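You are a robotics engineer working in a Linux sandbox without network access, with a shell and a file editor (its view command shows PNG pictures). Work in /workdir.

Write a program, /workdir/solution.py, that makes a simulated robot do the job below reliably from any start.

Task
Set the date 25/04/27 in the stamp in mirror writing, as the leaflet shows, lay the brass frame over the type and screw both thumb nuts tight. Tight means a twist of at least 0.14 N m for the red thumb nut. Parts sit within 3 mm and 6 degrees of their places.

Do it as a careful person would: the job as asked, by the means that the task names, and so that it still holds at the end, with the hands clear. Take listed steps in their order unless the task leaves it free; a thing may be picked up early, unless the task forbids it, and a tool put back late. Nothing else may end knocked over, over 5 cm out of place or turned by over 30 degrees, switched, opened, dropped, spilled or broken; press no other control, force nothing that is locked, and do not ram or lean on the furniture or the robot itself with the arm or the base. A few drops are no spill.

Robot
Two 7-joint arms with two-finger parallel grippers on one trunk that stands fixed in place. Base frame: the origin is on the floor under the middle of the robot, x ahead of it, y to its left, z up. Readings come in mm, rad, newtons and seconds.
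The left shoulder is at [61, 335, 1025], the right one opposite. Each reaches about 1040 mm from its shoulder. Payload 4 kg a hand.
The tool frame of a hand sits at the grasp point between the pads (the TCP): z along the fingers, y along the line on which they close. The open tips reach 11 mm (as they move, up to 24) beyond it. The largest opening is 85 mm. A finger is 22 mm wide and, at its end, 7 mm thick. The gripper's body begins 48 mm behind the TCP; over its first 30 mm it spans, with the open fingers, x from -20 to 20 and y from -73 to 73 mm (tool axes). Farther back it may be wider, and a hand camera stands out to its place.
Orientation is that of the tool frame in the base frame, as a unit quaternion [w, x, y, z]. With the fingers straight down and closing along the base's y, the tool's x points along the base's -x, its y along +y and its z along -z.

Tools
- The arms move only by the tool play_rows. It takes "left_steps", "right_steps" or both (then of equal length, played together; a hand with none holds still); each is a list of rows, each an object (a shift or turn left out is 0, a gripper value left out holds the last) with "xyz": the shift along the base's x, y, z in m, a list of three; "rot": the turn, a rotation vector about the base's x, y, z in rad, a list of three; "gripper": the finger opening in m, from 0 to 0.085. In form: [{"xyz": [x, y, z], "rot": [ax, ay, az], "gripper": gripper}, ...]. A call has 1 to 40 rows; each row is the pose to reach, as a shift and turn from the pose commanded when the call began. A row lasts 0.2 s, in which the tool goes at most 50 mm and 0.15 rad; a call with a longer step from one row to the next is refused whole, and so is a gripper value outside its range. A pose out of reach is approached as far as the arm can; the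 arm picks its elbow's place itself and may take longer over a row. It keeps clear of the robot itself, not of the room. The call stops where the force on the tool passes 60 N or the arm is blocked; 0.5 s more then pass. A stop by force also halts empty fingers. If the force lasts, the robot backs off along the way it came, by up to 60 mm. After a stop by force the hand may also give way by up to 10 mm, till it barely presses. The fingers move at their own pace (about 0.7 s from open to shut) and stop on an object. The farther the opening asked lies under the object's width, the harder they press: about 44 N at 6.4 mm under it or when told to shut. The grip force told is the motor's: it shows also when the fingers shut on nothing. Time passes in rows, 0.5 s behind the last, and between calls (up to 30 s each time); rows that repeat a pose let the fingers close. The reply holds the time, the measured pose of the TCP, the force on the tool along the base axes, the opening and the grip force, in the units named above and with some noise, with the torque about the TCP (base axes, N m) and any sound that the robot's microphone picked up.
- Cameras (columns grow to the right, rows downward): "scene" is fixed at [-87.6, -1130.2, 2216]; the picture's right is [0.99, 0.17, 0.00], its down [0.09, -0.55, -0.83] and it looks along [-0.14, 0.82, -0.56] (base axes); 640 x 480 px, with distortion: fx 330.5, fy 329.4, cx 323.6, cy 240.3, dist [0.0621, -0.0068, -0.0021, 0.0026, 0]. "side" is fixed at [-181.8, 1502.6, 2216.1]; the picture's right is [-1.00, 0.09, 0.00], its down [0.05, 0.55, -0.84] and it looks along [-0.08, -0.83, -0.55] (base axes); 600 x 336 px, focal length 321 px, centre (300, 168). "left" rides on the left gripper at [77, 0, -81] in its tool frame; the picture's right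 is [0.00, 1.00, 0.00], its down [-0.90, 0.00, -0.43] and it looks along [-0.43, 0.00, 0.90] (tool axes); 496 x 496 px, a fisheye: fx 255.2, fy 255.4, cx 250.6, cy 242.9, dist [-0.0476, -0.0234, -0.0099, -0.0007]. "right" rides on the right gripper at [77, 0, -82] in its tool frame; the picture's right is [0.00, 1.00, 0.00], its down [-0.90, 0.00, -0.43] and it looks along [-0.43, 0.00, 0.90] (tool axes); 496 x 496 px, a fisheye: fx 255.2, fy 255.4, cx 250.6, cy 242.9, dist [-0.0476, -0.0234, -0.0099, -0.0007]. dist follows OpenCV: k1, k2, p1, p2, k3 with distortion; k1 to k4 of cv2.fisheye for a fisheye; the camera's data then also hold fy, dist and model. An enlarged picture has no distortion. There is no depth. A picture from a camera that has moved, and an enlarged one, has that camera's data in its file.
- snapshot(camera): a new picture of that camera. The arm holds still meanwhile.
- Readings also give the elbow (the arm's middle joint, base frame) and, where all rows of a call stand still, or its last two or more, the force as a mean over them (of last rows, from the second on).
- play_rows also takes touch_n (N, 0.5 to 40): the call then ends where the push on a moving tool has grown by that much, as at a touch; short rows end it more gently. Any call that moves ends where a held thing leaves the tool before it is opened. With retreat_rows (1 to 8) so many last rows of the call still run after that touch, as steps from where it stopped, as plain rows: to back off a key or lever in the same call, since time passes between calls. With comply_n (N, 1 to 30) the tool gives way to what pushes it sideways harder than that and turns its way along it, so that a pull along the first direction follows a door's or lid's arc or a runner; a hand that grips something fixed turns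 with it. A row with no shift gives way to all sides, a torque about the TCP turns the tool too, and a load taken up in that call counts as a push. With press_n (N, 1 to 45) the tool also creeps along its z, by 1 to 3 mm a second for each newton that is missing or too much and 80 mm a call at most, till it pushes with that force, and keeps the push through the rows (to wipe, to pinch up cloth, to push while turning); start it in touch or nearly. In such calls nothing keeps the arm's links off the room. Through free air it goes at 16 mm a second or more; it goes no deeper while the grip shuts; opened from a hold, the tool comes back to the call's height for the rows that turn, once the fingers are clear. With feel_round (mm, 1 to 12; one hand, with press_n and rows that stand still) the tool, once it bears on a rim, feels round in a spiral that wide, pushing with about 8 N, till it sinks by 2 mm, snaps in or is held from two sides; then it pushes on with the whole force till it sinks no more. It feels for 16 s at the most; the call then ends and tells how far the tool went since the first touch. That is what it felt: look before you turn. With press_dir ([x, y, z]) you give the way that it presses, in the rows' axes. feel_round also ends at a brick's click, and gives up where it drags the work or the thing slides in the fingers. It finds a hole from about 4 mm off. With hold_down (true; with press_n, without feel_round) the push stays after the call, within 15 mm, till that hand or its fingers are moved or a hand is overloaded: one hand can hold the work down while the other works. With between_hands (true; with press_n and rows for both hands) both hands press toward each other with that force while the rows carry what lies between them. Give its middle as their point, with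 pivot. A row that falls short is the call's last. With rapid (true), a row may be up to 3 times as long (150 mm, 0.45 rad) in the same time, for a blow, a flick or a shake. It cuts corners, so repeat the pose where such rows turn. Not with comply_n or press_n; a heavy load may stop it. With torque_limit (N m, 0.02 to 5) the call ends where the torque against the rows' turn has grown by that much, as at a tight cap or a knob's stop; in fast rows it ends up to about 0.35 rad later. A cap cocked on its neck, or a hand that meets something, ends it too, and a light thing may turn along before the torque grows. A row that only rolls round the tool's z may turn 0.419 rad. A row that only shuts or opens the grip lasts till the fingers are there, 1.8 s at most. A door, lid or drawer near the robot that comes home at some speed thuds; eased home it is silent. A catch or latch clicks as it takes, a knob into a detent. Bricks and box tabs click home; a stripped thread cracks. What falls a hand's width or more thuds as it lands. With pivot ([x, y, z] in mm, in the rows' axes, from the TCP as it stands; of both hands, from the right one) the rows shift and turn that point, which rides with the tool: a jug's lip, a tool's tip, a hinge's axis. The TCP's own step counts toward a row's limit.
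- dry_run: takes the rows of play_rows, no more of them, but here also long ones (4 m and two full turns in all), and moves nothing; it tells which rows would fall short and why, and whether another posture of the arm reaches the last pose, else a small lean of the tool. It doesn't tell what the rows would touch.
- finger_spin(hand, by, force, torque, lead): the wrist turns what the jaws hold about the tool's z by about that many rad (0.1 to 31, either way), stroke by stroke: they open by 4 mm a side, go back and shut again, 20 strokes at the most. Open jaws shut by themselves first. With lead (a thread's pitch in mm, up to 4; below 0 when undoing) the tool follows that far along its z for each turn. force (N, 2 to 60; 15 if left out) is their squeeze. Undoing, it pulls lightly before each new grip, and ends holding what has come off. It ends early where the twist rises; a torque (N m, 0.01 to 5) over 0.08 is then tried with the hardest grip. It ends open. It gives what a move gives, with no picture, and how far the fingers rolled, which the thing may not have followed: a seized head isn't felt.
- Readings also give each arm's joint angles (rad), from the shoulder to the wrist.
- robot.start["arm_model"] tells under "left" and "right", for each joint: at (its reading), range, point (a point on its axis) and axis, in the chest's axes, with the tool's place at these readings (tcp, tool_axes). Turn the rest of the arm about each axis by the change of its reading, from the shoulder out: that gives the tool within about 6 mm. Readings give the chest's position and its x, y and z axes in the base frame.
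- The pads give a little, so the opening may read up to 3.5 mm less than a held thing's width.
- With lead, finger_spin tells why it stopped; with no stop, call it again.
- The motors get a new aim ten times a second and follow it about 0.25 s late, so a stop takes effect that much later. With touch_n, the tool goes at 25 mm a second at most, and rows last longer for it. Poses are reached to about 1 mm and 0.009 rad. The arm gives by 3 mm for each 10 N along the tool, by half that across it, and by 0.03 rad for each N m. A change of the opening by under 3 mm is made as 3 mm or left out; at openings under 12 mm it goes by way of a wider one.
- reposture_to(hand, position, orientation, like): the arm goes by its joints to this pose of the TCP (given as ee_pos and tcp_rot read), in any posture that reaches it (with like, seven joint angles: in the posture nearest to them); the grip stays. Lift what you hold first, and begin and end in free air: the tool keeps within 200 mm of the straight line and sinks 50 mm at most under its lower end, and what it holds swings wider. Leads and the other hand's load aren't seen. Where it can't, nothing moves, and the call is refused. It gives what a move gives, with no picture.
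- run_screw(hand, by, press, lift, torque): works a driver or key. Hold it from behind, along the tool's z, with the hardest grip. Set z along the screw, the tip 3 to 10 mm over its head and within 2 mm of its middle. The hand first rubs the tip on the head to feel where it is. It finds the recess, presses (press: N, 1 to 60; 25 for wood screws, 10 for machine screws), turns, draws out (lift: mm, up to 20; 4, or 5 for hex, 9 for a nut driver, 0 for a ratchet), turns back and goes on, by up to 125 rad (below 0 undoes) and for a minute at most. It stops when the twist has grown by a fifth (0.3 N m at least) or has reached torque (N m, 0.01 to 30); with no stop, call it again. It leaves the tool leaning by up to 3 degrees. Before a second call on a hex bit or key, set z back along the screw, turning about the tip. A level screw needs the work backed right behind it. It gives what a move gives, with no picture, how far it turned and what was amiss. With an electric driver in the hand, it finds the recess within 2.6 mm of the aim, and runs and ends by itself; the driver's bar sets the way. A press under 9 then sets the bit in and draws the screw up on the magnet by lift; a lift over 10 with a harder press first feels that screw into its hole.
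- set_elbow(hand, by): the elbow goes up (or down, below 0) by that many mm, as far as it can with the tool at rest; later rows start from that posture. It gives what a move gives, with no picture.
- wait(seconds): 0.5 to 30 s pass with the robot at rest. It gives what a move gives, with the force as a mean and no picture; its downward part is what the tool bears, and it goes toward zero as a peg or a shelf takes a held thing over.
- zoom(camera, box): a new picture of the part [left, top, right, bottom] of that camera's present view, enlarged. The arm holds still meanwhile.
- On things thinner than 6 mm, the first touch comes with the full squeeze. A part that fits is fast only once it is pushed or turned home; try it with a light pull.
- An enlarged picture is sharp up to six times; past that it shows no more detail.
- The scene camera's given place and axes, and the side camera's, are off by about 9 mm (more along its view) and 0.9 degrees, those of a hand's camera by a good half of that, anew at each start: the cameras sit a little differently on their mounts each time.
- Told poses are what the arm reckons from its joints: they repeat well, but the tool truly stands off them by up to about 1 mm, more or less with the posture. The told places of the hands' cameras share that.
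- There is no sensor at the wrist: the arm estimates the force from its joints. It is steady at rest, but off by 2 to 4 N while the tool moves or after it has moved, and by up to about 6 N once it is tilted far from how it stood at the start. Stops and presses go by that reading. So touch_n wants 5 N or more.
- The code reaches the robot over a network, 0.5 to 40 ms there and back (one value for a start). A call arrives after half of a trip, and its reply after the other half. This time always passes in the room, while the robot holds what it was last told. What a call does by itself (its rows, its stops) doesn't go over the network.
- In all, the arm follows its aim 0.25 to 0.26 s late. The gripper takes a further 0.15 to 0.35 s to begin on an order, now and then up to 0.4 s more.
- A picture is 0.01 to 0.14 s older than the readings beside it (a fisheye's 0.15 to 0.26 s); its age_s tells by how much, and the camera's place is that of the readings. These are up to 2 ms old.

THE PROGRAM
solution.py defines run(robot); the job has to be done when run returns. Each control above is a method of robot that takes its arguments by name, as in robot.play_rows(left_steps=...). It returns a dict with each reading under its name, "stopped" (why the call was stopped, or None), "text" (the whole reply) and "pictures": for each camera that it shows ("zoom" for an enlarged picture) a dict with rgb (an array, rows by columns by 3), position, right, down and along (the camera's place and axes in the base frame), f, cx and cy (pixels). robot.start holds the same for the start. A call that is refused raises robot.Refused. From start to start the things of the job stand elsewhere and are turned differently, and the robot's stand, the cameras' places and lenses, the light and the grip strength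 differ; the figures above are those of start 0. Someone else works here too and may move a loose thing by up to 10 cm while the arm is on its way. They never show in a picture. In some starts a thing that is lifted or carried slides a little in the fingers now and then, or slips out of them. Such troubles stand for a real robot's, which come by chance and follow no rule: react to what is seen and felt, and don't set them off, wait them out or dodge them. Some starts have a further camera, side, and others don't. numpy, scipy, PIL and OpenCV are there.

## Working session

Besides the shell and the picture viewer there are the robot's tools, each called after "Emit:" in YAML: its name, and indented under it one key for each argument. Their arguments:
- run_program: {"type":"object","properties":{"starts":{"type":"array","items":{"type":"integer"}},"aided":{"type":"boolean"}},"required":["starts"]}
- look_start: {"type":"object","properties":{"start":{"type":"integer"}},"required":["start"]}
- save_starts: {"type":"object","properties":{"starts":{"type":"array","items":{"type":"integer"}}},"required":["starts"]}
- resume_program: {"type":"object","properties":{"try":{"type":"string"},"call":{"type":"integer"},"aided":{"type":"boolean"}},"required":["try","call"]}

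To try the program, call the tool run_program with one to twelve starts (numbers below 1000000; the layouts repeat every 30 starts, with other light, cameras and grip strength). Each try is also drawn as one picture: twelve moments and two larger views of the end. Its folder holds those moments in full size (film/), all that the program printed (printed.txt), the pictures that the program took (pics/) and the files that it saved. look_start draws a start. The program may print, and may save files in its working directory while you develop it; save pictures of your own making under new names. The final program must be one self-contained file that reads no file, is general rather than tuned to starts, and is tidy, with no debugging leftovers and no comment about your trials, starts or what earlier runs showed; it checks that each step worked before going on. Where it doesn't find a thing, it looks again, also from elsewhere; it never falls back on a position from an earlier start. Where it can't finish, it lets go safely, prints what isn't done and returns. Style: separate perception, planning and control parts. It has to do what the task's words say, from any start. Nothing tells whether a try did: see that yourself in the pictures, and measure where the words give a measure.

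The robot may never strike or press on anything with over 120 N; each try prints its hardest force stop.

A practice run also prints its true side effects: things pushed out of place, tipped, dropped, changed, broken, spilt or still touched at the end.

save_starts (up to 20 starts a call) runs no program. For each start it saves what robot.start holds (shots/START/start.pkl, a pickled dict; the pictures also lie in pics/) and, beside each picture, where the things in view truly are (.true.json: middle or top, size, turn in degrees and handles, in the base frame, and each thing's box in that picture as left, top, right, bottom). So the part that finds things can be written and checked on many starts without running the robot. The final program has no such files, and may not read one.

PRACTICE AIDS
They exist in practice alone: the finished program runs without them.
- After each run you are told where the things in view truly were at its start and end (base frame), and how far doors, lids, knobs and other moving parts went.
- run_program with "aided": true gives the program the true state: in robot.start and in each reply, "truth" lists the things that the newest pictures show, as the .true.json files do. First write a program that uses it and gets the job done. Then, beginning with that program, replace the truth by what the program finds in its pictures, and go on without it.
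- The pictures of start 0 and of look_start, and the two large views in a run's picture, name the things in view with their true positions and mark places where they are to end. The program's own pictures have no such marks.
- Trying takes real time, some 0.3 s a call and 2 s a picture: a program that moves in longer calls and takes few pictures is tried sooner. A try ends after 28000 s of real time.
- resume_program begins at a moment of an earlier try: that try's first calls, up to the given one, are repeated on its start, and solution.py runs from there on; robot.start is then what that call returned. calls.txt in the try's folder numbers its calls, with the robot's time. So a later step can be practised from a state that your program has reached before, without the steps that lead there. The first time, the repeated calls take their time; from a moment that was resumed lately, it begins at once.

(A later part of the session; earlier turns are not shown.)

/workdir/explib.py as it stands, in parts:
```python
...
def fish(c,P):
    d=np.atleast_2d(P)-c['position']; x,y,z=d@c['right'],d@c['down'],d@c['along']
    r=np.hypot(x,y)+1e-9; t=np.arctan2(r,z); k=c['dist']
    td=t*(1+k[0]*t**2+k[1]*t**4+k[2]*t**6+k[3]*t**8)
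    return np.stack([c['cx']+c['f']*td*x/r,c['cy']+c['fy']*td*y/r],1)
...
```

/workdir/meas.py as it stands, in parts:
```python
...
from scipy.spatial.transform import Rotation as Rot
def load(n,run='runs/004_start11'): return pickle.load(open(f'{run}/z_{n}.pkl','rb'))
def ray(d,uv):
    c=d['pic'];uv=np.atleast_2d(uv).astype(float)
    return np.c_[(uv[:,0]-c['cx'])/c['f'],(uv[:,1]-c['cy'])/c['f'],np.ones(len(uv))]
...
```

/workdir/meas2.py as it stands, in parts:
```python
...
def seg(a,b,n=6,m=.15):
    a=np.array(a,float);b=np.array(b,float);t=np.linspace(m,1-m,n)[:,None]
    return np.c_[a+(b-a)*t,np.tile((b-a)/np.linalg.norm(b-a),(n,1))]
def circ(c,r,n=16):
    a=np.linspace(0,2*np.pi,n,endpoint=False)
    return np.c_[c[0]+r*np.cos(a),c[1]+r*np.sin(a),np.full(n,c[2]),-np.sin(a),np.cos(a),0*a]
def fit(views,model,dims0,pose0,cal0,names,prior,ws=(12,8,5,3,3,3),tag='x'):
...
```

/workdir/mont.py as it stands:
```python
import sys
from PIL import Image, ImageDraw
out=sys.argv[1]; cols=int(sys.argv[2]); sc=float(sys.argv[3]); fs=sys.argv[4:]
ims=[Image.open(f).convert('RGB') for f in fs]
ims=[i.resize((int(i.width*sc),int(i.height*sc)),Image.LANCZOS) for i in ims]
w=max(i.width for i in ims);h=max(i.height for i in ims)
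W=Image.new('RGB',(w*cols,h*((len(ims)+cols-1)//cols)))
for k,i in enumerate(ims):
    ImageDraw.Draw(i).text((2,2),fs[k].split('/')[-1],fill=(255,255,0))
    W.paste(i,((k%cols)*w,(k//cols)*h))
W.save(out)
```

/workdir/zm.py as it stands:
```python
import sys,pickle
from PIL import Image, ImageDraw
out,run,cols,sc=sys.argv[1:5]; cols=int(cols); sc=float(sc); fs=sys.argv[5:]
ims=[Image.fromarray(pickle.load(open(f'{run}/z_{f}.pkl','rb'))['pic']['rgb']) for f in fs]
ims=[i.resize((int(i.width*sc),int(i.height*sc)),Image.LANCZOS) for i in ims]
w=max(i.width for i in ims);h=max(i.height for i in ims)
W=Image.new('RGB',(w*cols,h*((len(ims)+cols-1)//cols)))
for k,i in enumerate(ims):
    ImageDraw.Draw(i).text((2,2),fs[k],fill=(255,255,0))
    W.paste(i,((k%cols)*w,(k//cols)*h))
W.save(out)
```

```bash
cd /workdir; grep -E "time_s|^W" runs/005_start11/printed.txt | sed 's/left_//g; s/| joint angles.*z of: \[[^]]*\]//' | cut -c1-330; python3 zm.py pics/m.png runs/005_start11 4 1 g85a g85b g50a g30a g30b g17a g0a t1 t2 t3 t4 t5
```

```text
time_s: 1.3 | ee_pos: [430.1, 520.1, 999.4] | tcp_rot: [0.001, -0.001, 1.0, -0.001] | wrist_force: [-0.8, -2.2, 0.3] | ft_torque: [0.19, -0.05, 0.06] | gripper_width: 85.2 | gripper_force: 0.0 
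time_s: 4.0 | ee_pos: [415.9, 592.7, 820.7] | tcp_rot: [-0.001, 0.391, 0.92, 0.001] | wrist_force: [-1.7, -2.6, -0.4] | mean force: [-1.59, -1.97, -0.46] | ft_torque: [0.32, 0.0, -0.06] | gripper_width: 85.2 | gripper_force: 0.0 
time_s: 5.8 | ee_pos: [469.9, 537.6, 819.5] | tcp_rot: [0.0, 0.391, 0.92, 0.001] | wrist_force: [-1.6, -1.0, 0.5] | mean force: [-1.33, -1.08, 0.34] | ft_torque: [0.02, -0.01, -0.03] | gripper_width: 85.2 | gripper_force: 0.0 
time_s: 9.9 | ee_pos: [415.7, 593.6, 879.8] | tcp_rot: [0.0, 0.928, 0.374, -0.001] | wrist_force: [-1.8, -2.5, 0.6] | mean force: [-1.79, -2.26, 0.45] | ft_torque: [0.45, -0.19, 0.0] | gripper_width: 85.2 | gripper_force: 0.0 
time_s: 11.6 | ee_pos: [416.0, 592.5, 820.3] | tcp_rot: [0.0, 0.928, 0.374, -0.001] | wrist_force: [-2.9, -0.5, 0.8] | mean force: [-2.52, -0.39, 0.37] | ft_torque: [0.0, -0.31, 0.13] | gripper_width: 85.2 | gripper_force: 0.0 
time_s: 15.6 | ee_pos: [416.3, 592.6, 819.8] | tcp_rot: [0.0, 0.921, -0.391, 0.001] | wrist_force: [0.1, -1.1, -0.4] | mean force: [-0.04, -1.06, -0.12] | ft_torque: [0.05, 0.05, -0.08] | gripper_width: 85.2 | gripper_force: 0.0 
time_s: 18.9 | ee_pos: [415.4, 593.1, 850.2] | tcp_rot: [0.001, -0.576, 0.818, 0.003] | wrist_force: [-1.3, 0.1, 1.1] | mean force: [-1.16, 0.13, 1.18] | ft_torque: [-0.05, 0.03, 0.0] | gripper_width: 85.2 | gripper_force: 0.1 
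time_s: 22.5 | ee_pos: [416.3, 592.9, 850.0] | tcp_rot: [0.0, 1.0, 0.001, 0.004] | wrist_force: [-1.7, -2.2, 0.1] | ft_torque: [0.22, -0.2, 0.15] | gripper_width: 85.2 | gripper_force: 0.0 
time_s: 25.2 | ee_pos: [478.9, 391.3, 815.3] | tcp_rot: [0.001, 0.915, 0.404, -0.003] | wrist_force: [-0.3, -1.0, -0.3] | mean force: [-0.57, -0.83, -0.21] | ft_torque: [0.15, 0.07, -0.02] | gripper_width: 85.2 | gripper_force: 0.1 
time_s: 29.3 | ee_pos: [479.4, 391.2, 814.6] | tcp_rot: [-0.003, 0.358, 0.934, 0.0] | wrist_force: [-1.5, -1.2, 0.5] | mean force: [-1.24, -1.23, 0.43] | ft_torque: [0.11, -0.17, -0.01] | gripper_width: 85.2 | gripper_force: 0.1 
time_s: 31.3 | ee_pos: [399.3, 459.8, 800.2] | tcp_rot: [0.002, 0.375, 0.927, 0.001] | wrist_force: [-1.5, -0.7, -0.1] | mean force: [-1.21, -0.56, -0.12] | ft_torque: [0.16, -0.18, 0.08] | gripper_width: 85.2 | gripper_force: 0.1 
time_s: 32.7 | ee_pos: [399.3, 459.8, 800.1] | tcp_rot: [0.002, 0.375, 0.927, 0.001] | wrist_force: [-1.4, -0.9, -0.2] | mean force: [-1.48, -0.74, -0.22] | ft_torque: [0.18, -0.18, 0.08] | gripper_width: 50.5 | gripper_force: 0.0 
W 50.5
time_s: 35.0 | ee_pos: [399.3, 459.8, 800.1] | tcp_rot: [0.002, 0.375, 0.927, 0.001] | wrist_force: [-1.4, -0.8, -0.2] | mean force: [-1.48, -0.77, -0.2] | ft_torque: [0.16, -0.17, 0.08] | gripper_width: 30.4 | gripper_force: 0.1 
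W 30.4
time_s: 37.3 | ee_pos: [399.3, 459.8, 800.1] | tcp_rot: [0.002, 0.375, 0.927, 0.001] | wrist_force: [-1.4, -0.7, -0.1] | mean force: [-1.46, -0.75, -0.21] | ft_torque: [0.14, -0.2, 0.06] | gripper_width: 17.1 | gripper_force: 0.0 
W 17.1
time_s: 39.9 | ee_pos: [399.3, 459.8, 800.1] | tcp_rot: [0.002, 0.375, 0.927, 0.001] | wrist_force: [-1.6, -0.7, -0.2] | mean force: [-1.45, -0.78, -0.2] | ft_torque: [0.14, -0.22, 0.06] | gripper_width: 0.0 | gripper_force: 17.1 
W 0.0
time_s: 42.4 | ee_pos: [400.4, 460.4, 756.1] | tcp_rot: [0.002, 0.375, 0.927, 0.001] | wrist_force: [-1.5, -0.3, 3.5] | mean force: [-1.0, -0.66, 3.04] | ft_torque: [-0.19, -0.07, 0.0] | gripper_width: 0.0 | gripper_force: 12.7 
time_s: 43.9 | ee_pos: [400.1, 460.2, 752.4] | tcp_rot: [0.002, 0.375, 0.927, 0.001] | wrist_force: [-2.2, -1.1, 3.1] | ft_torque: [0.11, -0.22, 0.12] | gripper_width: 0.0 | gripper_force: 12.9  | stopped in row 5 (left hand): the force on the tool changed by as much as was asked; the commanded pose now lies on the row's line, a
time_s: 45.0 | ee_pos: [400.1, 460.2, 752.3] | tcp_rot: [0.002, 0.375, 0.927, 0.001] | wrist_force: [-2.2, -1.1, 3.1] | mean force: [-2.32, -1.01, 3.16] | ft_torque: [0.11, -0.21, 0.11] | gripper_width: 0.0 | gripper_force: 12.7 | joint angles: [-0.136, 0.672, 0.325, 2.15, -0.55, 0.394, -1.466] | elbow: [320.0, 370.9, 1353.1]
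time_s: 45.9 | ee_pos: [400.3, 459.5, 818.3] | tcp_rot: [0.003, 0.375, 0.927, 0.001] | wrist_force: [-0.8, -0.2, 1.2] | ft_torque: [0.03, -0.1, -0.08] | gripper_width: 31.9 | gripper_force: 0.1 
time_s: 49.9 | ee_pos: [258.5, 568.4, 825.1] | tcp_rot: [-0.001, 0.92, 0.392, 0.001] | wrist_force: [-0.8, -1.1, -0.3] | mean force: [-0.92, -1.1, -0.24] | ft_torque: [0.2, -0.14, 0.01] | gripper_width: 31.9 | gripper_force: 0.1 
time_s: 53.9 | ee_pos: [259.1, 568.0, 825.4] | tcp_rot: [0.001, 0.376, 0.927, 0.0] | wrist_force: [-0.8, -0.6, 1.5] | mean force: [-0.84, -0.58, 1.29] | ft_torque: [0.04, -0.02, -0.03] | gripper_width: 31.9 | gripper_force: 0.0 
time_s: 55.7 | ee_pos: [293.0, 575.1, 799.5] | tcp_rot: [-0.001, 0.375, 0.927, -0.001] | wrist_force: [-1.8, -2.1, -1.7] | mean force: [-1.35, -1.84, -1.57] | ft_torque: [0.07, -0.08, 0.03] | gripper_width: 31.9 | gripper_force: 0.0 
time_s: 57.6 | ee_pos: [292.1, 574.0, 772.8] | tcp_rot: [-0.001, 0.375, 0.927, -0.001] | wrist_force: [-1.2, -1.7, 0.0] | mean force: [-1.3, -1.65, -0.03] | ft_torque: [0.18, -0.05, 0.01] | gripper_width: 31.9 | gripper_force: 0.0 
time_s: 58.8 | ee_pos: [292.1, 574.0, 772.9] | tcp_rot: [-0.001, 0.375, 0.927, -0.001] | wrist_force: [-1.3, -1.6, 0.1] | mean force: [-1.37, -1.72, 0.05] | ft_torque: [0.16, -0.06, 0.04] | gripper_width: 16.7 | gripper_force: 22.6 
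time_s: 62.2 | ee_pos: [292.5, 574.7, 819.5] | tcp_rot: [0.0, 0.375, 0.927, -0.001] | wrist_force: [-0.5, 0.0, 0.3] | mean force: [-0.54, -0.25, 0.43] | ft_torque: [-0.01, 0.15, -0.03] | gripper_width: 16.7 | gripper_force: 23.1 
time_s: 64.6 | ee_pos: [460.7, 547.0, 825.2] | tcp_rot: [-0.001, 0.391, 0.92, 0.0] | wrist_force: [-1.0, -1.1, 0.8] | mean force: [-0.58, -0.93, 0.64] | ft_torque: [0.11, 0.0, -0.12] | gripper_width: 16.7 | gripper_force: 22.8 
time_s: 66.2 | ee_pos: [459.7, 547.2, 802.0] | tcp_rot: [-0.001, 0.391, 0.92, 0.0] | wrist_force: [-1.7, -1.3, 0.8] | mean force: [-1.59, -1.25, 0.57] | ft_torque: [0.18, -0.29, 0.08] | gripper_width: 16.7 | gripper_force: 22.7 
```

View /workdir/pics/m.png

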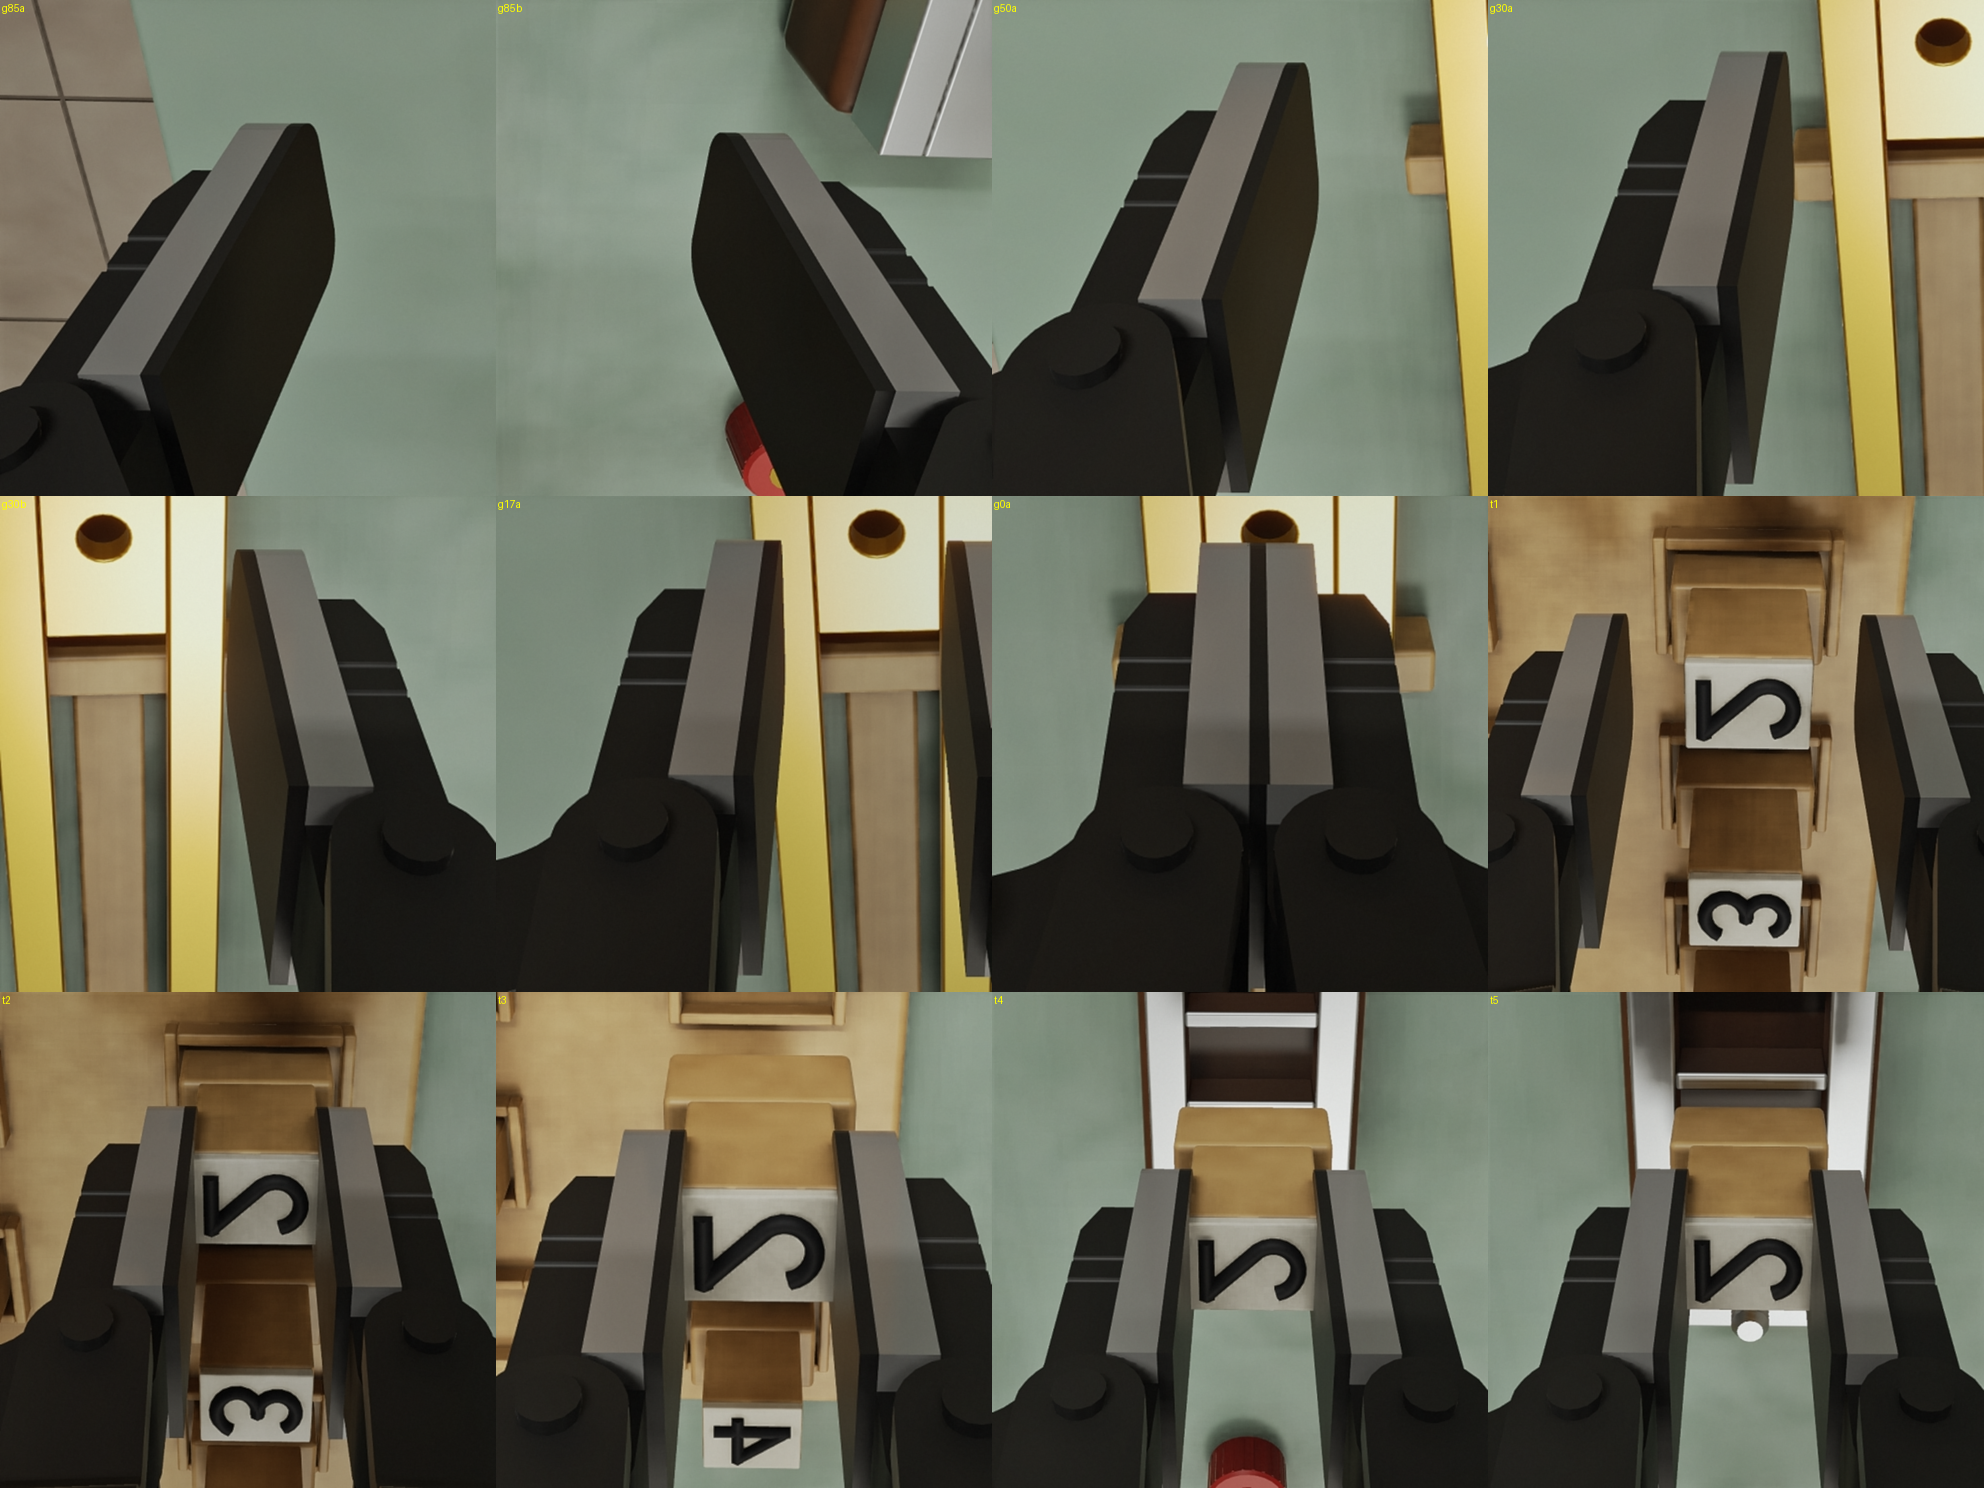

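```bash
cd /workdir; sed -i "s#runs/004_start11#runs/005_start11#" meas.py; cat > meas3.py <<'E'
from meas2 import *
np.set_printoptions(suppress=True,linewidth=200)
cal=np.array([-1.08,.82,-3.21,*np.radians([-.41,.18,.38])])
V=[f'h{i}{s}' for i in (1,2,3,4,5) for s in ('a','b','c')]+['h6']
pr=lambda x,x0,nd:np.r_[(x[nd+2]-753)*30]
x=fit(V,holder,[103,18.8,18.0,7.6,12,89,17.6,2,7.6],[416,593.3,753,np.radians(-46)],cal,'L w pitch pa pb sx sz sr ea'.split(),pr,tag='m',ws=(14,10,6,4,3))
np.save('cal11.npy',x[13:19])
pr=lambda x,x0,nd:np.r_[(x[nd+2]-753)*30,(x[0]-104)*100]
x=fit(V,holder,x[:9]*104/x[0],x[9:13],x[13:19]+[0,0,0,0,0,0],'L w pitch pa pb sx sz sr ea'.split(),pr,tag='m2',ws=(20,14,10,6,4,3))
np.save('cal11b.npy',x[13:19])
E
time python3 meas3.py
```

```text
{'L': np.float64(102.54), 'w': np.float64(18.71), 'pitch': np.float64(17.95), 'pa': np.float64(7.55), 'pb': np.float64(12.0), 'sx': np.float64(88.71), 'sz': np.float64(17.4), 'sr': np.float64(2.01), 'ea': np.float64(7.55)} pose [415.96 593.42 753.  ] -45.93 cal [-0.84  0.74 -4.22] [-0.34  0.29  0.4 ] shifts [ 0.17  0.11  0.11  0.04 -0.04  0.1  -0.15  0.03 -0.15 -0.02 -0.13 -0.07  0.03 -0.08  0.25 -0.06  0.1  -0.33] med 0.3433758022332566
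{'L': np.float64(104.0), 'w': np.float64(18.98), 'pitch': np.float64(18.2), 'pa': np.float64(7.66), 'pb': np.float64(12.17), 'sx': np.float64(89.99), 'sz': np.float64(17.64), 'sr': np.float64(2.03), 'ea': np.float64(7.66)} pose [415.91 593.44 753.  ] -46.5 cal [-0.04  0.75 -6.7 ] [-0.34  0.54 -0.11] shifts [ 0.27  0.06  0.17 -0.06  1.24  0.17 -0.13 -0.02 -0.09 -0.02 -0.1  -0.    0.1  -0.06 -0.11 -0.05  0.04 -1.14] med 0.34248252480556796
real	0m37.626s
user	0m43.865s
sys	0m0.260s
```

```bash
cd /workdir; cat > meas4.py <<'E'
from meas2 import *
np.set_printoptions(suppress=True,linewidth=200)
cal=np.load('cal11.npy')
V=[f'h{i}{s}' for i in (1,2,3,4,5) for s in ('a','b','c')]+['h6']
pr=lambda x,x0,nd:np.r_[(x[nd+2]-753)*30,(x[2]-18)*1000]
x=fit(V,holder,[102.8,18.76,18.0,7.57,12.03,88.95,17.45,2,7.57],[416,593.4,753,np.radians(-45.93)],cal+[.1,0,-.5,0,0,0],'L w pitch pa pb sx sz sr ea'.split(),pr,tag='m',ws=(8,6,4,3))
cal=x[13:19];np.save('cal11.npy',cal)
fixcal=lambda x,x0,nd:(x[nd+4:nd+10]-x0[nd+4:nd+10])*[30,30,30,1e4,1e4,1e4]
def frame(d):
    L,w,a,b,hx,r=d;S=[]
    for s in (-1,1):
        S+=[seg((-L,s*w,0),(L,s*w,0),40,.02),seg((s*L,-w,0),(s*L,w,0),10),circ((s*hx,0,0),r,20),seg((-a,s*b,0),(a,s*b,0),30,.02),seg((s*a,-b,0),(s*a,b,0),8)]
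    return np.vstack(S)
fit('f1 f1a f1b f2 f2a f2b'.split(),frame,[104,18,72,9.5,89,4],[479,391,735,np.radians(-42)],cal,'L w a b hx r'.split(),fixcal,tag='m2',ws=(20,14,10,6,4,3))
def nut(d):
    return np.vstack([circ((0,0,0),d[0],30),circ((0,0,0),d[1],20),circ((0,0,0),d[2],16)])
fit('n1 n2'.split(),nut,[10,5,3.2],[556,448,732,0],cal,'a b c'.split(),fixcal,tag='m3',ws=(14,10,6,4,3))
def typ(d):
    a,b,p,q=d;S=[]
    for j,n in((1,6),(-1,5)):
      for i in range(n):
        cx,cy=(i-2.5)*p,j*q
        for s in (-1,1): S+=[seg((cx-a,cy+s*b,0),(cx+a,cy+s*b,0),5),seg((cx+s*a,cy-b,0),(cx+s*a,cy+b,0),5)]
    return np.vstack(S)
fit('k1 k1a k1b k2 k2a k2b'.split(),typ,[7,8.5,38,28],[259,568,759.5,np.radians(-44)],cal,'a b p q'.split(),fixcal,tag='m4',ws=(14,10,6,4,3))
E
time python3 meas4.py; python3 mont.py pics/m.png 1 .8 pics/m2.png pics/m4.png
```

```text
{'L': np.float64(102.84), 'w': np.float64(18.77), 'pitch': np.float64(18.0), 'pa': np.float64(7.58), 'pb': np.float64(12.03), 'sx': np.float64(88.98), 'sz': np.float64(17.45), 'sr': np.float64(2.01), 'ea': np.float64(7.57)} pose [415.92 593.44 753.  ] -45.92 cal [-0.85  0.76 -4.71] [-0.33  0.29  0.42] shifts [ 0.24  0.06  0.12 -0.05  0.06  0.09 -0.14 -0.02 -0.16 -0.01 -0.12 -0.06  0.09 -0.05  0.16 -0.06  0.05 -0.51] med 0.34484134355202056
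{'L': np.float64(103.54), 'w': np.float64(17.69), 'a': np.float64(71.41), 'b': np.float64(9.52), 'hx': np.float64(88.86), 'r': np.float64(3.83)} pose [478.88 391.42 734.34] -41.85 cal [-0.85  0.76 -4.71] [-0.33  0.29  0.42] shifts [-0.    0.01  0.13  0.   -0.01 -0.13] med 0.3870886130457499
{'a': np.float64(10.45), 'b': np.float64(5.19), 'c': np.float64(3.27)} pose [555.51 448.72 731.36] -3.05 cal [-0.85  0.76 -4.71] [-0.33  0.29  0.42] shifts [-0.01  0.07  0.07  0.01 -0.07 -0.08] med 0.4143306710875715
{'a': np.float64(7.12), 'b': np.float64(7.56), 'p': np.float64(37.85), 'q': np.float64(27.88)} pose [259.67 568.66 758.45] -44.49 cal [-0.85  0.76 -4.71] [-0.33  0.29  0.42] shifts [-0.    0.01 -0.08  0.   -0.01  0.08] med 0.2808011094106103
real	0m19.411s
user	0m23.192s
sys	0m0.096s
```

View /workdir/pics/m.png

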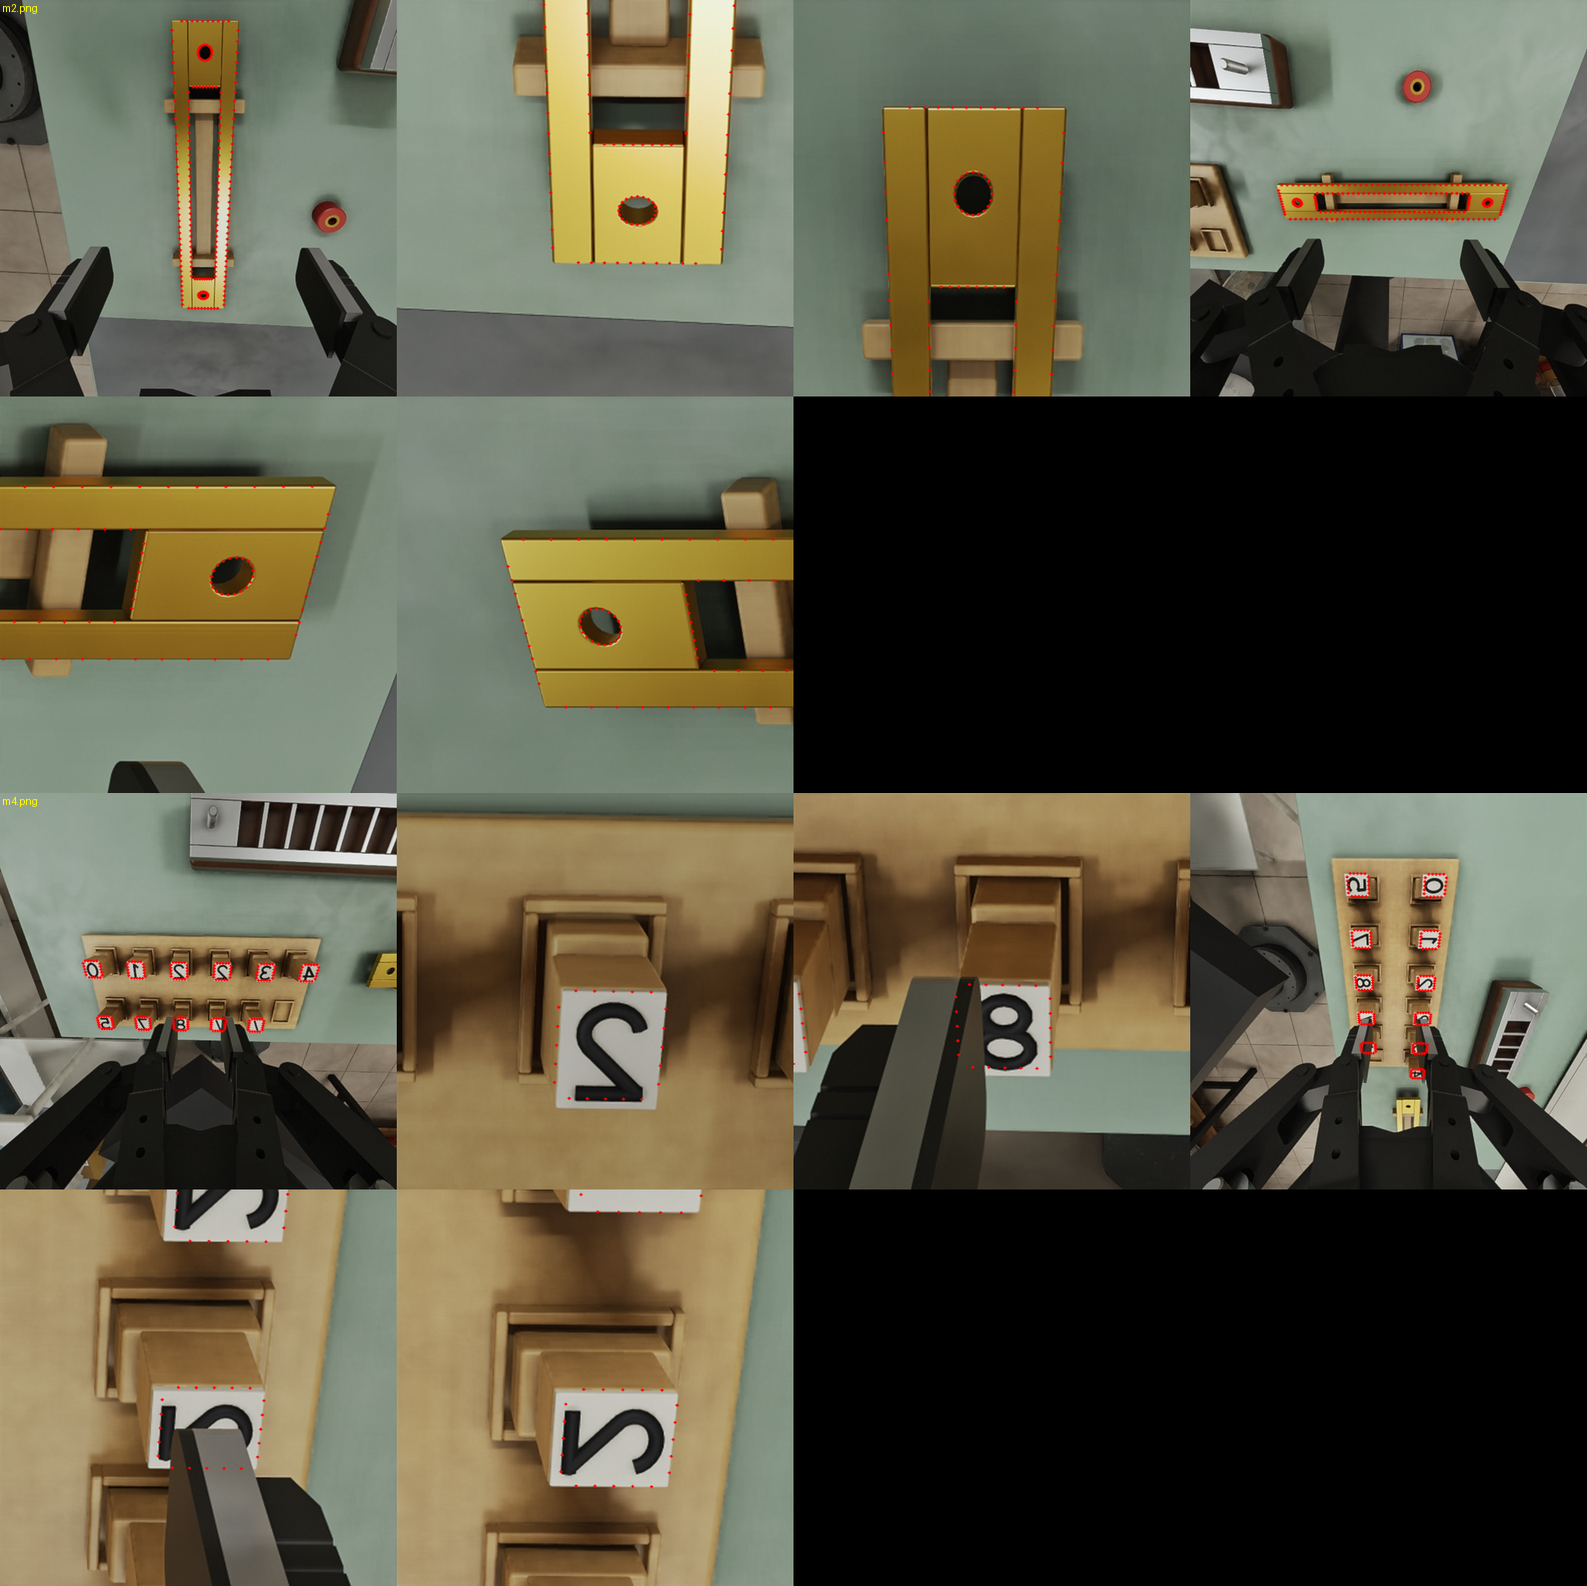

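```bash
cd /workdir; cat > lay.py <<'E'
import pickle,json,glob,numpy as np,cv2
from explib import fish
def truth(s):
    th={}
    for f in glob.glob(f'shots/{s}/pics/*.true.json'):
        for t in json.load(open(f))['things']: th[(t['name'],tuple(t['centre']))]=t
    return list(th.values())
if __name__=='__main__':
  ims=[]
  for s in [0,1,2,8,14,15,21,25,27,6,23,3]:
    d=pickle.load(open(f'shots/{s}/start.pkl','rb'));T=truth(s)
    c=np.mean([t['centre'] for t in T if t['name'].endswith('type')],0)
    h='left' if c[1]>0 else 'right';sh=(60,330 if c[1]>0 else -330)
    x0=1000 ;y0=650 if c[1]>0 else 100
    if s==3:y0=900;x0=800
    X,Y=np.meshgrid(x0-np.arange(330)*2.,y0-np.arange(480)*2.,indexing='ij')
    P=np.stack([X,Y,0*X+720],-1).reshape(-1,3)
    out=[]
    for k in ('left','right'):
        cam=d['pictures'][k];u=fish(cam,P).reshape(330,480,2).astype('f4')
        out.append(cv2.remap(cam['rgb'],u[...,0],u[...,1],cv2.INTER_LINEAR))
    dl=np.hypot(X-d['left_ee_pos'][0],Y-d['left_ee_pos'][1])<np.hypot(X-d['right_ee_pos'][0],Y-d['right_ee_pos'][1])
    a,b=np.where(dl[...,None],out[0],out[1]),np.where(dl[...,None],out[1],out[0])
    im=np.ascontiguousarray(np.where((a.max(2)<45)[...,None],b,a)[...,::-1])
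    px=lambda p:(int((y0-p[1])/2),int((x0-p[0])/2))
    cv2.circle(im,px(sh),360,(255,0,0),1)
    for x in range(400,1000,100): cv2.putText(im,str(x),(0,px((x,0))[1]+4),0,.35,(0,255,255));cv2.line(im,(25,px((x,0))[1]),(480,px((x,0))[1]),(90,90,90))
    for t in T:
        if 'size' in t:
            b=cv2.boxPoints(((t['centre'][0],t['centre'][1]),tuple(t['size'][:2]),t['yaw']))
            cv2.polylines(im,[np.array([px(p) for p in b])],True,(255,0,255))
    cv2.putText(im,str(s),(40,20),0,.7,(0,255,255),2);ims.append(im)
  cv2.imwrite('pics/m.png',np.vstack([np.hstack(ims[i:i+4]) for i in range(0,12,4)]))
E
python3 lay.py
```

```text
(no output)
```

View /workdir/pics/m.png

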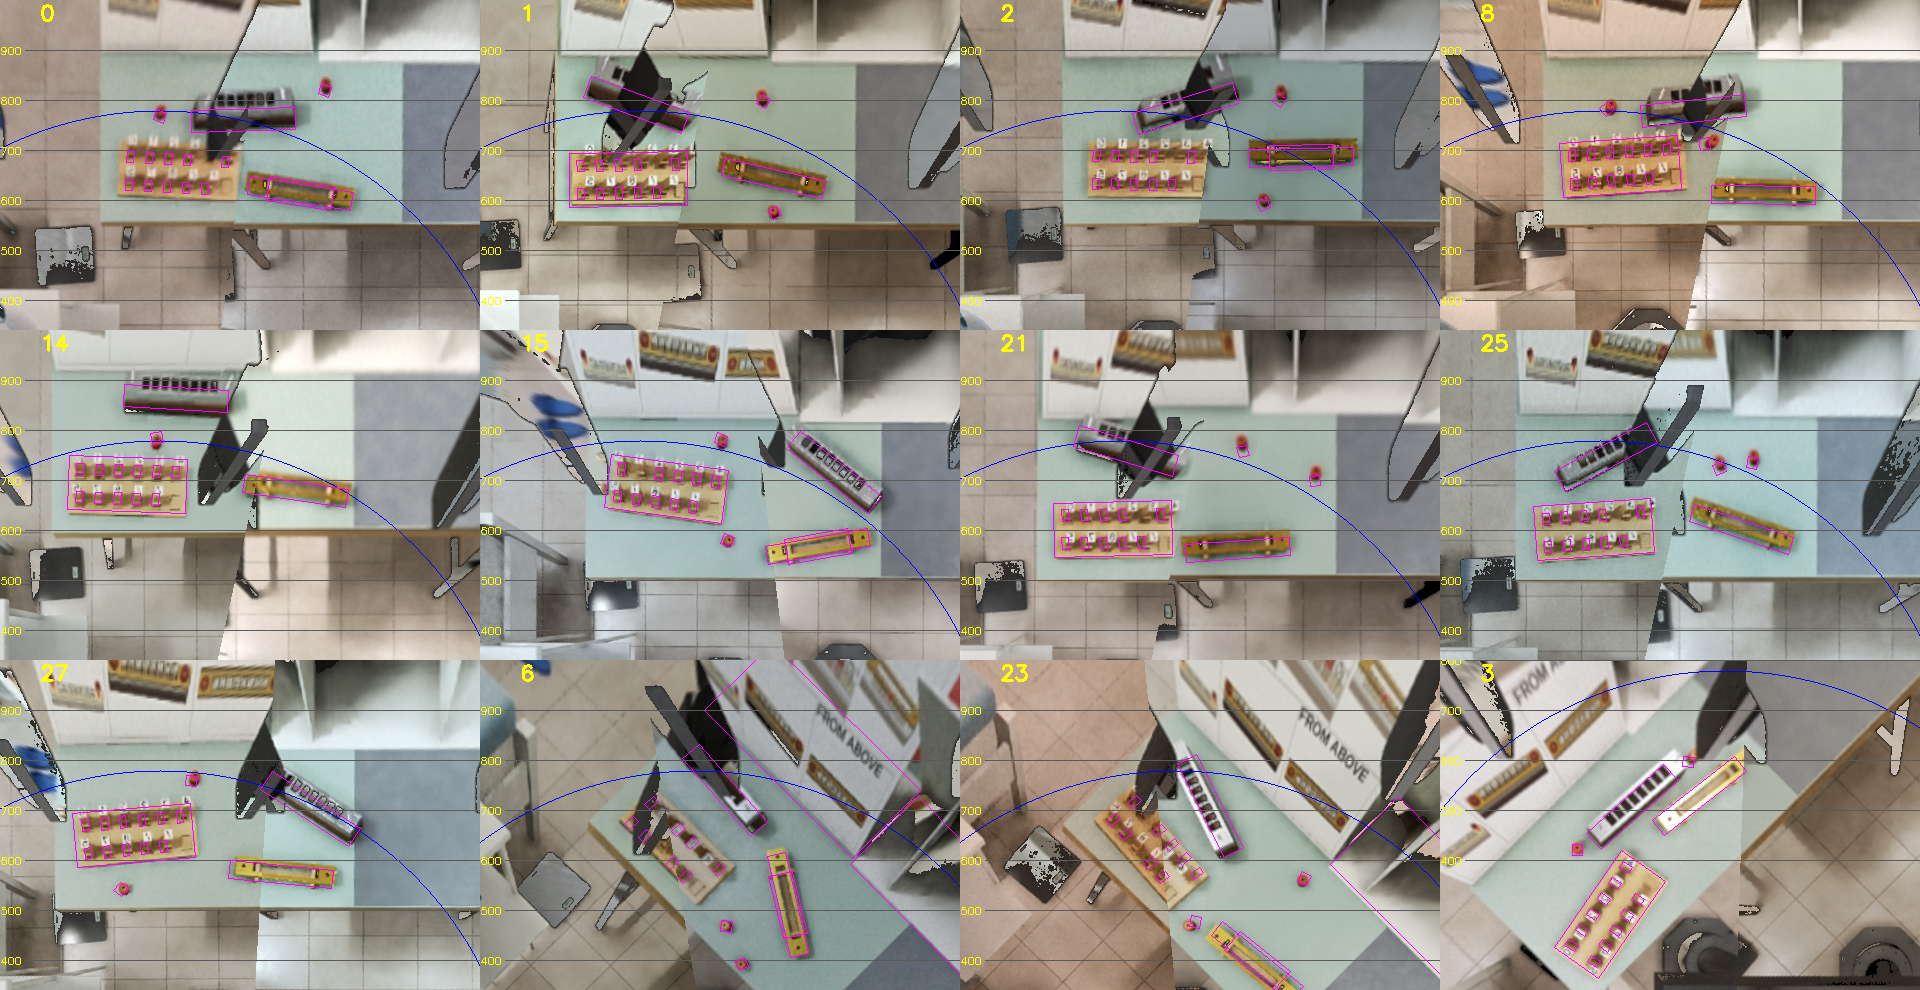

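```bash
cd /workdir; cat > meas5.py <<'E'
from meas2 import *
np.set_printoptions(suppress=True,linewidth=200)
cal=np.load('cal11.npy')
def tip(w): return 11+np.sqrt(57.5**2-(37-(85.2-w)/2)**2)-44
def tool_ray(d,uv):
    c=d['pic'];M=np.array([c['right'],c['down'],c['along']])
    r=Rot.from_rotvec(cal[3:]).inv().apply(ray(d,uv))@M;o=c['position']+cal[:3]@M+[0,0,.65]
    return (o-d['p'])@d['R'],r@d['R']
def at(n,uv,ax,val):
    o,r=tool_ray(load(n),np.array(uv)%496);return (o+r*((val-o[ax])/r[:,ax])[:,None]).round(2)
print('cam',tool_ray(load('g0a'),[0,0])[0])
for n,w,uv in [('g85a',85.2,[(78,375),(141,375),(152,377),(243,124),(300,123)]),('g85b',85.2,[(960,391),(896,391),(884,391),(786,134),(724,133)]),('g50a',50.5,[(1138,299),(1202,299),(1220,299),(1241,63),(1300,63)]),('g30a',30.4,[(1653,287),(1717,287),(1735,287),(1721,52),(1784,52)]),('g17a',17.1,[(669,775),(733,775),(751,775),(715,541),(780,541)]),('g0a',0,[(1183,784),(1249,784),(1269,784),(1332,785),(1200,544),(1313,544)])]:
    print(n,'tip',round(tip(w),2));print(at(n,uv,0,11)-[0,-w/2*(1 if n[-1]=='a' else -1),tip(w)])
print('far edge',at('g85a',[(321,300),(243,480)],1,-42.6),at('g85a',[(321,150),(333,215)],1,-42.6))
print('type top',at('t3',[(684,1189),(836,1189),(833,1301),(686,1301)],2,772.9-759))
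for x in (6.5,7,7.5): print('type side',at('t3',[(684,1189),(836,1189),(665,1103),(856,1103),(670,1055),(851,1057)],0,x))
E
python3 meas5.py; python3 zm.py pics/m.png runs/005_start11 3 1.3 g85a g85b t3
```

```text
cam [ 78.24817826  -0.64727366 -86.55309083]
g85a tip 11.01
[[ 11.          -5.99       -37.67420225]
 [ 11.          -0.99       -37.62420225]
 [ 11.          -0.02       -37.81420225]
 [ 11.          -5.9         -3.84420225]
 [ 11.           0.23        -3.58420225]]
g85b tip 11.01
[[ 11.           7.11       -37.49420225]
 [ 11.           2.07       -37.53420225]
 [ 11.           1.13       -37.54420225]
 [ 11.           6.89        -3.60420225]
 [ 11.           0.27        -3.50420225]]
g50a tip 21.04
[[ 11.          -5.97       -37.68820408]
 [ 11.          -0.97       -37.63820408]
 [ 11.           0.44       -37.62820408]
 [ 11.          -5.55        -3.95820408]
 [ 11.           0.6         -3.87820408]]
g30a tip 23.69
[[ 11.          -6.01       -37.85294489]
 [ 11.          -1.05       -37.80294489]
 [ 11.           0.34       -37.78294489]
 [ 11.          -5.87        -4.00294489]
 [ 11.           0.59        -3.91294489]]
g17a tip 24.42
[[ 11.          -6.16       -37.74427623]
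 [ 11.          -1.23       -37.69427623]
 [ 11.           0.15       -37.68427623]
 [ 11.          -6.14        -4.12427623]
 [ 11.           0.46        -4.04427623]]
g0a tip 24.23
[[ 11.          -5.23       -37.84665463]
 [ 11.          -0.25       -37.78665463]
 [ 11.           1.26       -37.77665463]
 [ 11.           6.         -37.83665463]
 [ 11.          -5.16        -4.18665463]
 [ 11.           6.1         -4.04665463]]
far edge [[-12.22 -42.6    5.01]
 [-12.   -42.6  -18.46]] [[  3.82 -42.6   12.17]
 [ -5.92 -42.6   12.37]]
type top [[ 7.79 -7.63 13.9 ]
 [ 7.89  8.14 13.9 ]
 [-6.8   8.32 13.9 ]
 [-6.91 -7.71 13.9 ]]
type side [[  6.5   -7.75  15.74]
 [  6.5    8.31  15.88]
 [  6.5  -10.99  33.34]
 [  6.5   11.81  33.56]
 [  6.5  -11.18  45.32]
 [  6.5   12.07  45.02]]
type side [[  7.    -7.7   15.02]
 [  7.     8.25  15.17]
 [  7.   -10.91  32.51]
 [  7.    11.73  32.72]
 [  7.   -11.1   44.4 ]
 [  7.    11.98  44.1 ]]
type side [[  7.5   -7.65  14.31]
 [  7.5    8.19  14.45]
 [  7.5  -10.84  31.67]
 [  7.5   11.64  31.89]
 [  7.5  -11.03  43.48]
 [  7.5   11.89  43.18]]
```

```bash
cd /workdir; grep -o "stopped in.*" runs/005_start11/printed.txt; python3 - <<'E'
import numpy as np,pickle,json,cv2
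c=json.load(open('runs/003_start0/pics/002_left.json'));print(c)
K=np.array([[c['f'],0,c['cx']],[0,c['fy'],c['cy']],[0,0,1]])
for n,b in (('003',[100,80,400,380]),('006',[60,100,250,290]),('007',[230,100,420,290]),('012',[150,150,350,350])):
    z=json.load(open(f'runs/003_start0/pics/{n}_zoom.json'))
    P=np.array([[b[0],b[1]],[b[2],b[1]],[b[2],b[3]],[b[0],b[3]]],float)
    u=cv2.fisheye.undistortPoints(P[None],K,np.array(c['dist']))[0]
    print(n,u.min(0).round(3),u.max(0).round(3),'win',np.round([-z['cx']/z['f'],-z['cy']/z['f'],(496-z['cx'])/z['f'],(496-z['cy'])/z['f']],3),z['age_s'])
import glob
for s in range(30):
    d=pickle.load(open(f'shots/{s}/start.pkl','rb'));print(s,d['left_joint angles'][6],d['right_joint angles'][6],[ (k,p['rgb'].shape[0],p['f'],p.get('model')) for k,p in d['pictures'].items() if k in('left','right')])
E
```

```text
stopped in row 5 (left hand): the force on the tool changed by as much as was asked; the commanded pose now lies on the row's line, as far along as the tool got
{'position': [588.3, 249.3, 1082.2], 'right': [-0.0008, 1.0, -0.0017], 'down': [0.3348, 0.0019, 0.9423], 'along': [0.9423, 0.0002, -0.3348], 'f': 255.2, 'cx': 250.6, 'cy': 242.9, 'fy': 255.4, 'dist': [-0.0476, -0.0234, -0.0099, -0.0007], 'model': 'fisheye', 'age_s': 0.245}
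003 [-0.91  -0.984] [0.898 0.749] win [-0.91  -1.021  0.899  0.787] 0.252
006 [-1.311 -0.982] [-0.002  0.249] win [-1.31  -1.021 -0.002  0.288] 0.233
007 [-0.093 -0.862] [1.022 0.231] win [-0.093 -0.873  1.022  0.242] 0.24
012 [-0.456 -0.411] [0.449 0.485] win [-0.455 -0.415  0.45   0.49 ] 0.234
0 -2.763 2.379 [('right', 496, 255.2, 'fisheye'), ('left', 496, 255.2, 'fisheye')]
1 -2.403 2.365 [('right', 496, 255.2, 'fisheye'), ('left', 496, 255.2, 'fisheye')]
2 -2.628 2.372 [('right', 496, 255.2, 'fisheye'), ('left', 496, 255.2, 'fisheye')]
3 -2.386 2.299 [('right', 496, 255.2, 'fisheye'), ('left', 496, 255.2, 'fisheye')]
4 -2.389 2.285 [('right', 496, 255.2, 'fisheye'), ('left', 496, 255.2, 'fisheye')]
5 -2.517 2.466 [('right', 496, 255.2, 'fisheye'), ('left', 496, 255.2, 'fisheye')]
6 2.318 -2.382 [('right', 496, 255.2, 'fisheye'), ('left', 496, 255.2, 'fisheye')]
7 -2.642 2.485 [('right', 496, 255.2, 'fisheye'), ('left', 496, 255.2, 'fisheye')]
8 -2.546 2.475 [('right', 496, 255.2, 'fisheye'), ('left', 496, 255.2, 'fisheye')]
9 2.299 -2.424 [('right', 496, 255.2, 'fisheye'), ('left', 496, 255.2, 'fisheye')]
10 2.185 -2.407 [('right', 496, 255.2, 'fisheye'), ('left', 496, 255.2, 'fisheye')]
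11 -2.627 2.274 [('right', 496, 255.2, 'fisheye'), ('left', 496, 255.2, 'fisheye')]
12 2.285 -2.407 [('right', 496, 255.2, 'fisheye'), ('left', 496, 255.2, 'fisheye')]
13 2.178 -2.365 [('right', 496, 255.2, 'fisheye'), ('left', 496, 255.2, 'fisheye')]
14 -2.445 2.339 [('right', 496, 255.2, 'fisheye'), ('left', 496, 255.2, 'fisheye')]
15 2.484 2.452 [('right', 496, 255.2, 'fisheye'), ('left', 496, 255.2, 'fisheye')]
16 2.347 -2.402 [('right', 496, 255.2, 'fisheye'), ('left', 496, 255.2, 'fisheye')]
17 -2.431 2.278 [('right', 496, 255.2, 'fisheye'), ('left', 496, 255.2, 'fisheye')]
18 -2.574 2.283 [('right', 496, 255.2, 'fisheye'), ('left', 496, 255.2, 'fisheye')]
19 2.344 -2.34 [('right', 496, 255.2, 'fisheye'), ('left', 496, 255.2, 'fisheye')]
20 2.402 -2.398 [('right', 496, 255.2, 'fisheye'), ('left', 496, 255.2, 'fisheye')]
21 -2.553 2.349 [('right', 496, 255.2, 'fisheye'), ('left', 496, 255.2, 'fisheye')]
22 2.142 -2.429 [('right', 496, 255.2, 'fisheye'), ('left', 496, 255.2, 'fisheye')]
23 2.349 -2.389 [('right', 496, 255.2, 'fisheye'), ('left', 496, 255.2, 'fisheye')]
24 2.203 -2.358 [('right', 496, 255.2, 'fisheye'), ('left', 496, 255.2, 'fisheye')]
25 -2.58 2.34 [('right', 496, 255.2, 'fisheye'), ('left', 496, 255.2, 'fisheye')]
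26 -2.47 2.318 [('right', 496, 255.2, 'fisheye'), ('left', 496, 255.2, 'fisheye')]
27 -2.838 2.407 [('right', 496, 255.2, 'fisheye'), ('left', 496, 255.2, 'fisheye')]
28 2.354 -2.382 [('right', 496, 255.2, 'fisheye'), ('left', 496, 255.2, 'fisheye')]
29 2.293 -2.409 [('right', 496, 255.2, 'fisheye'), ('left', 496, 255.2, 'fisheye')]
```

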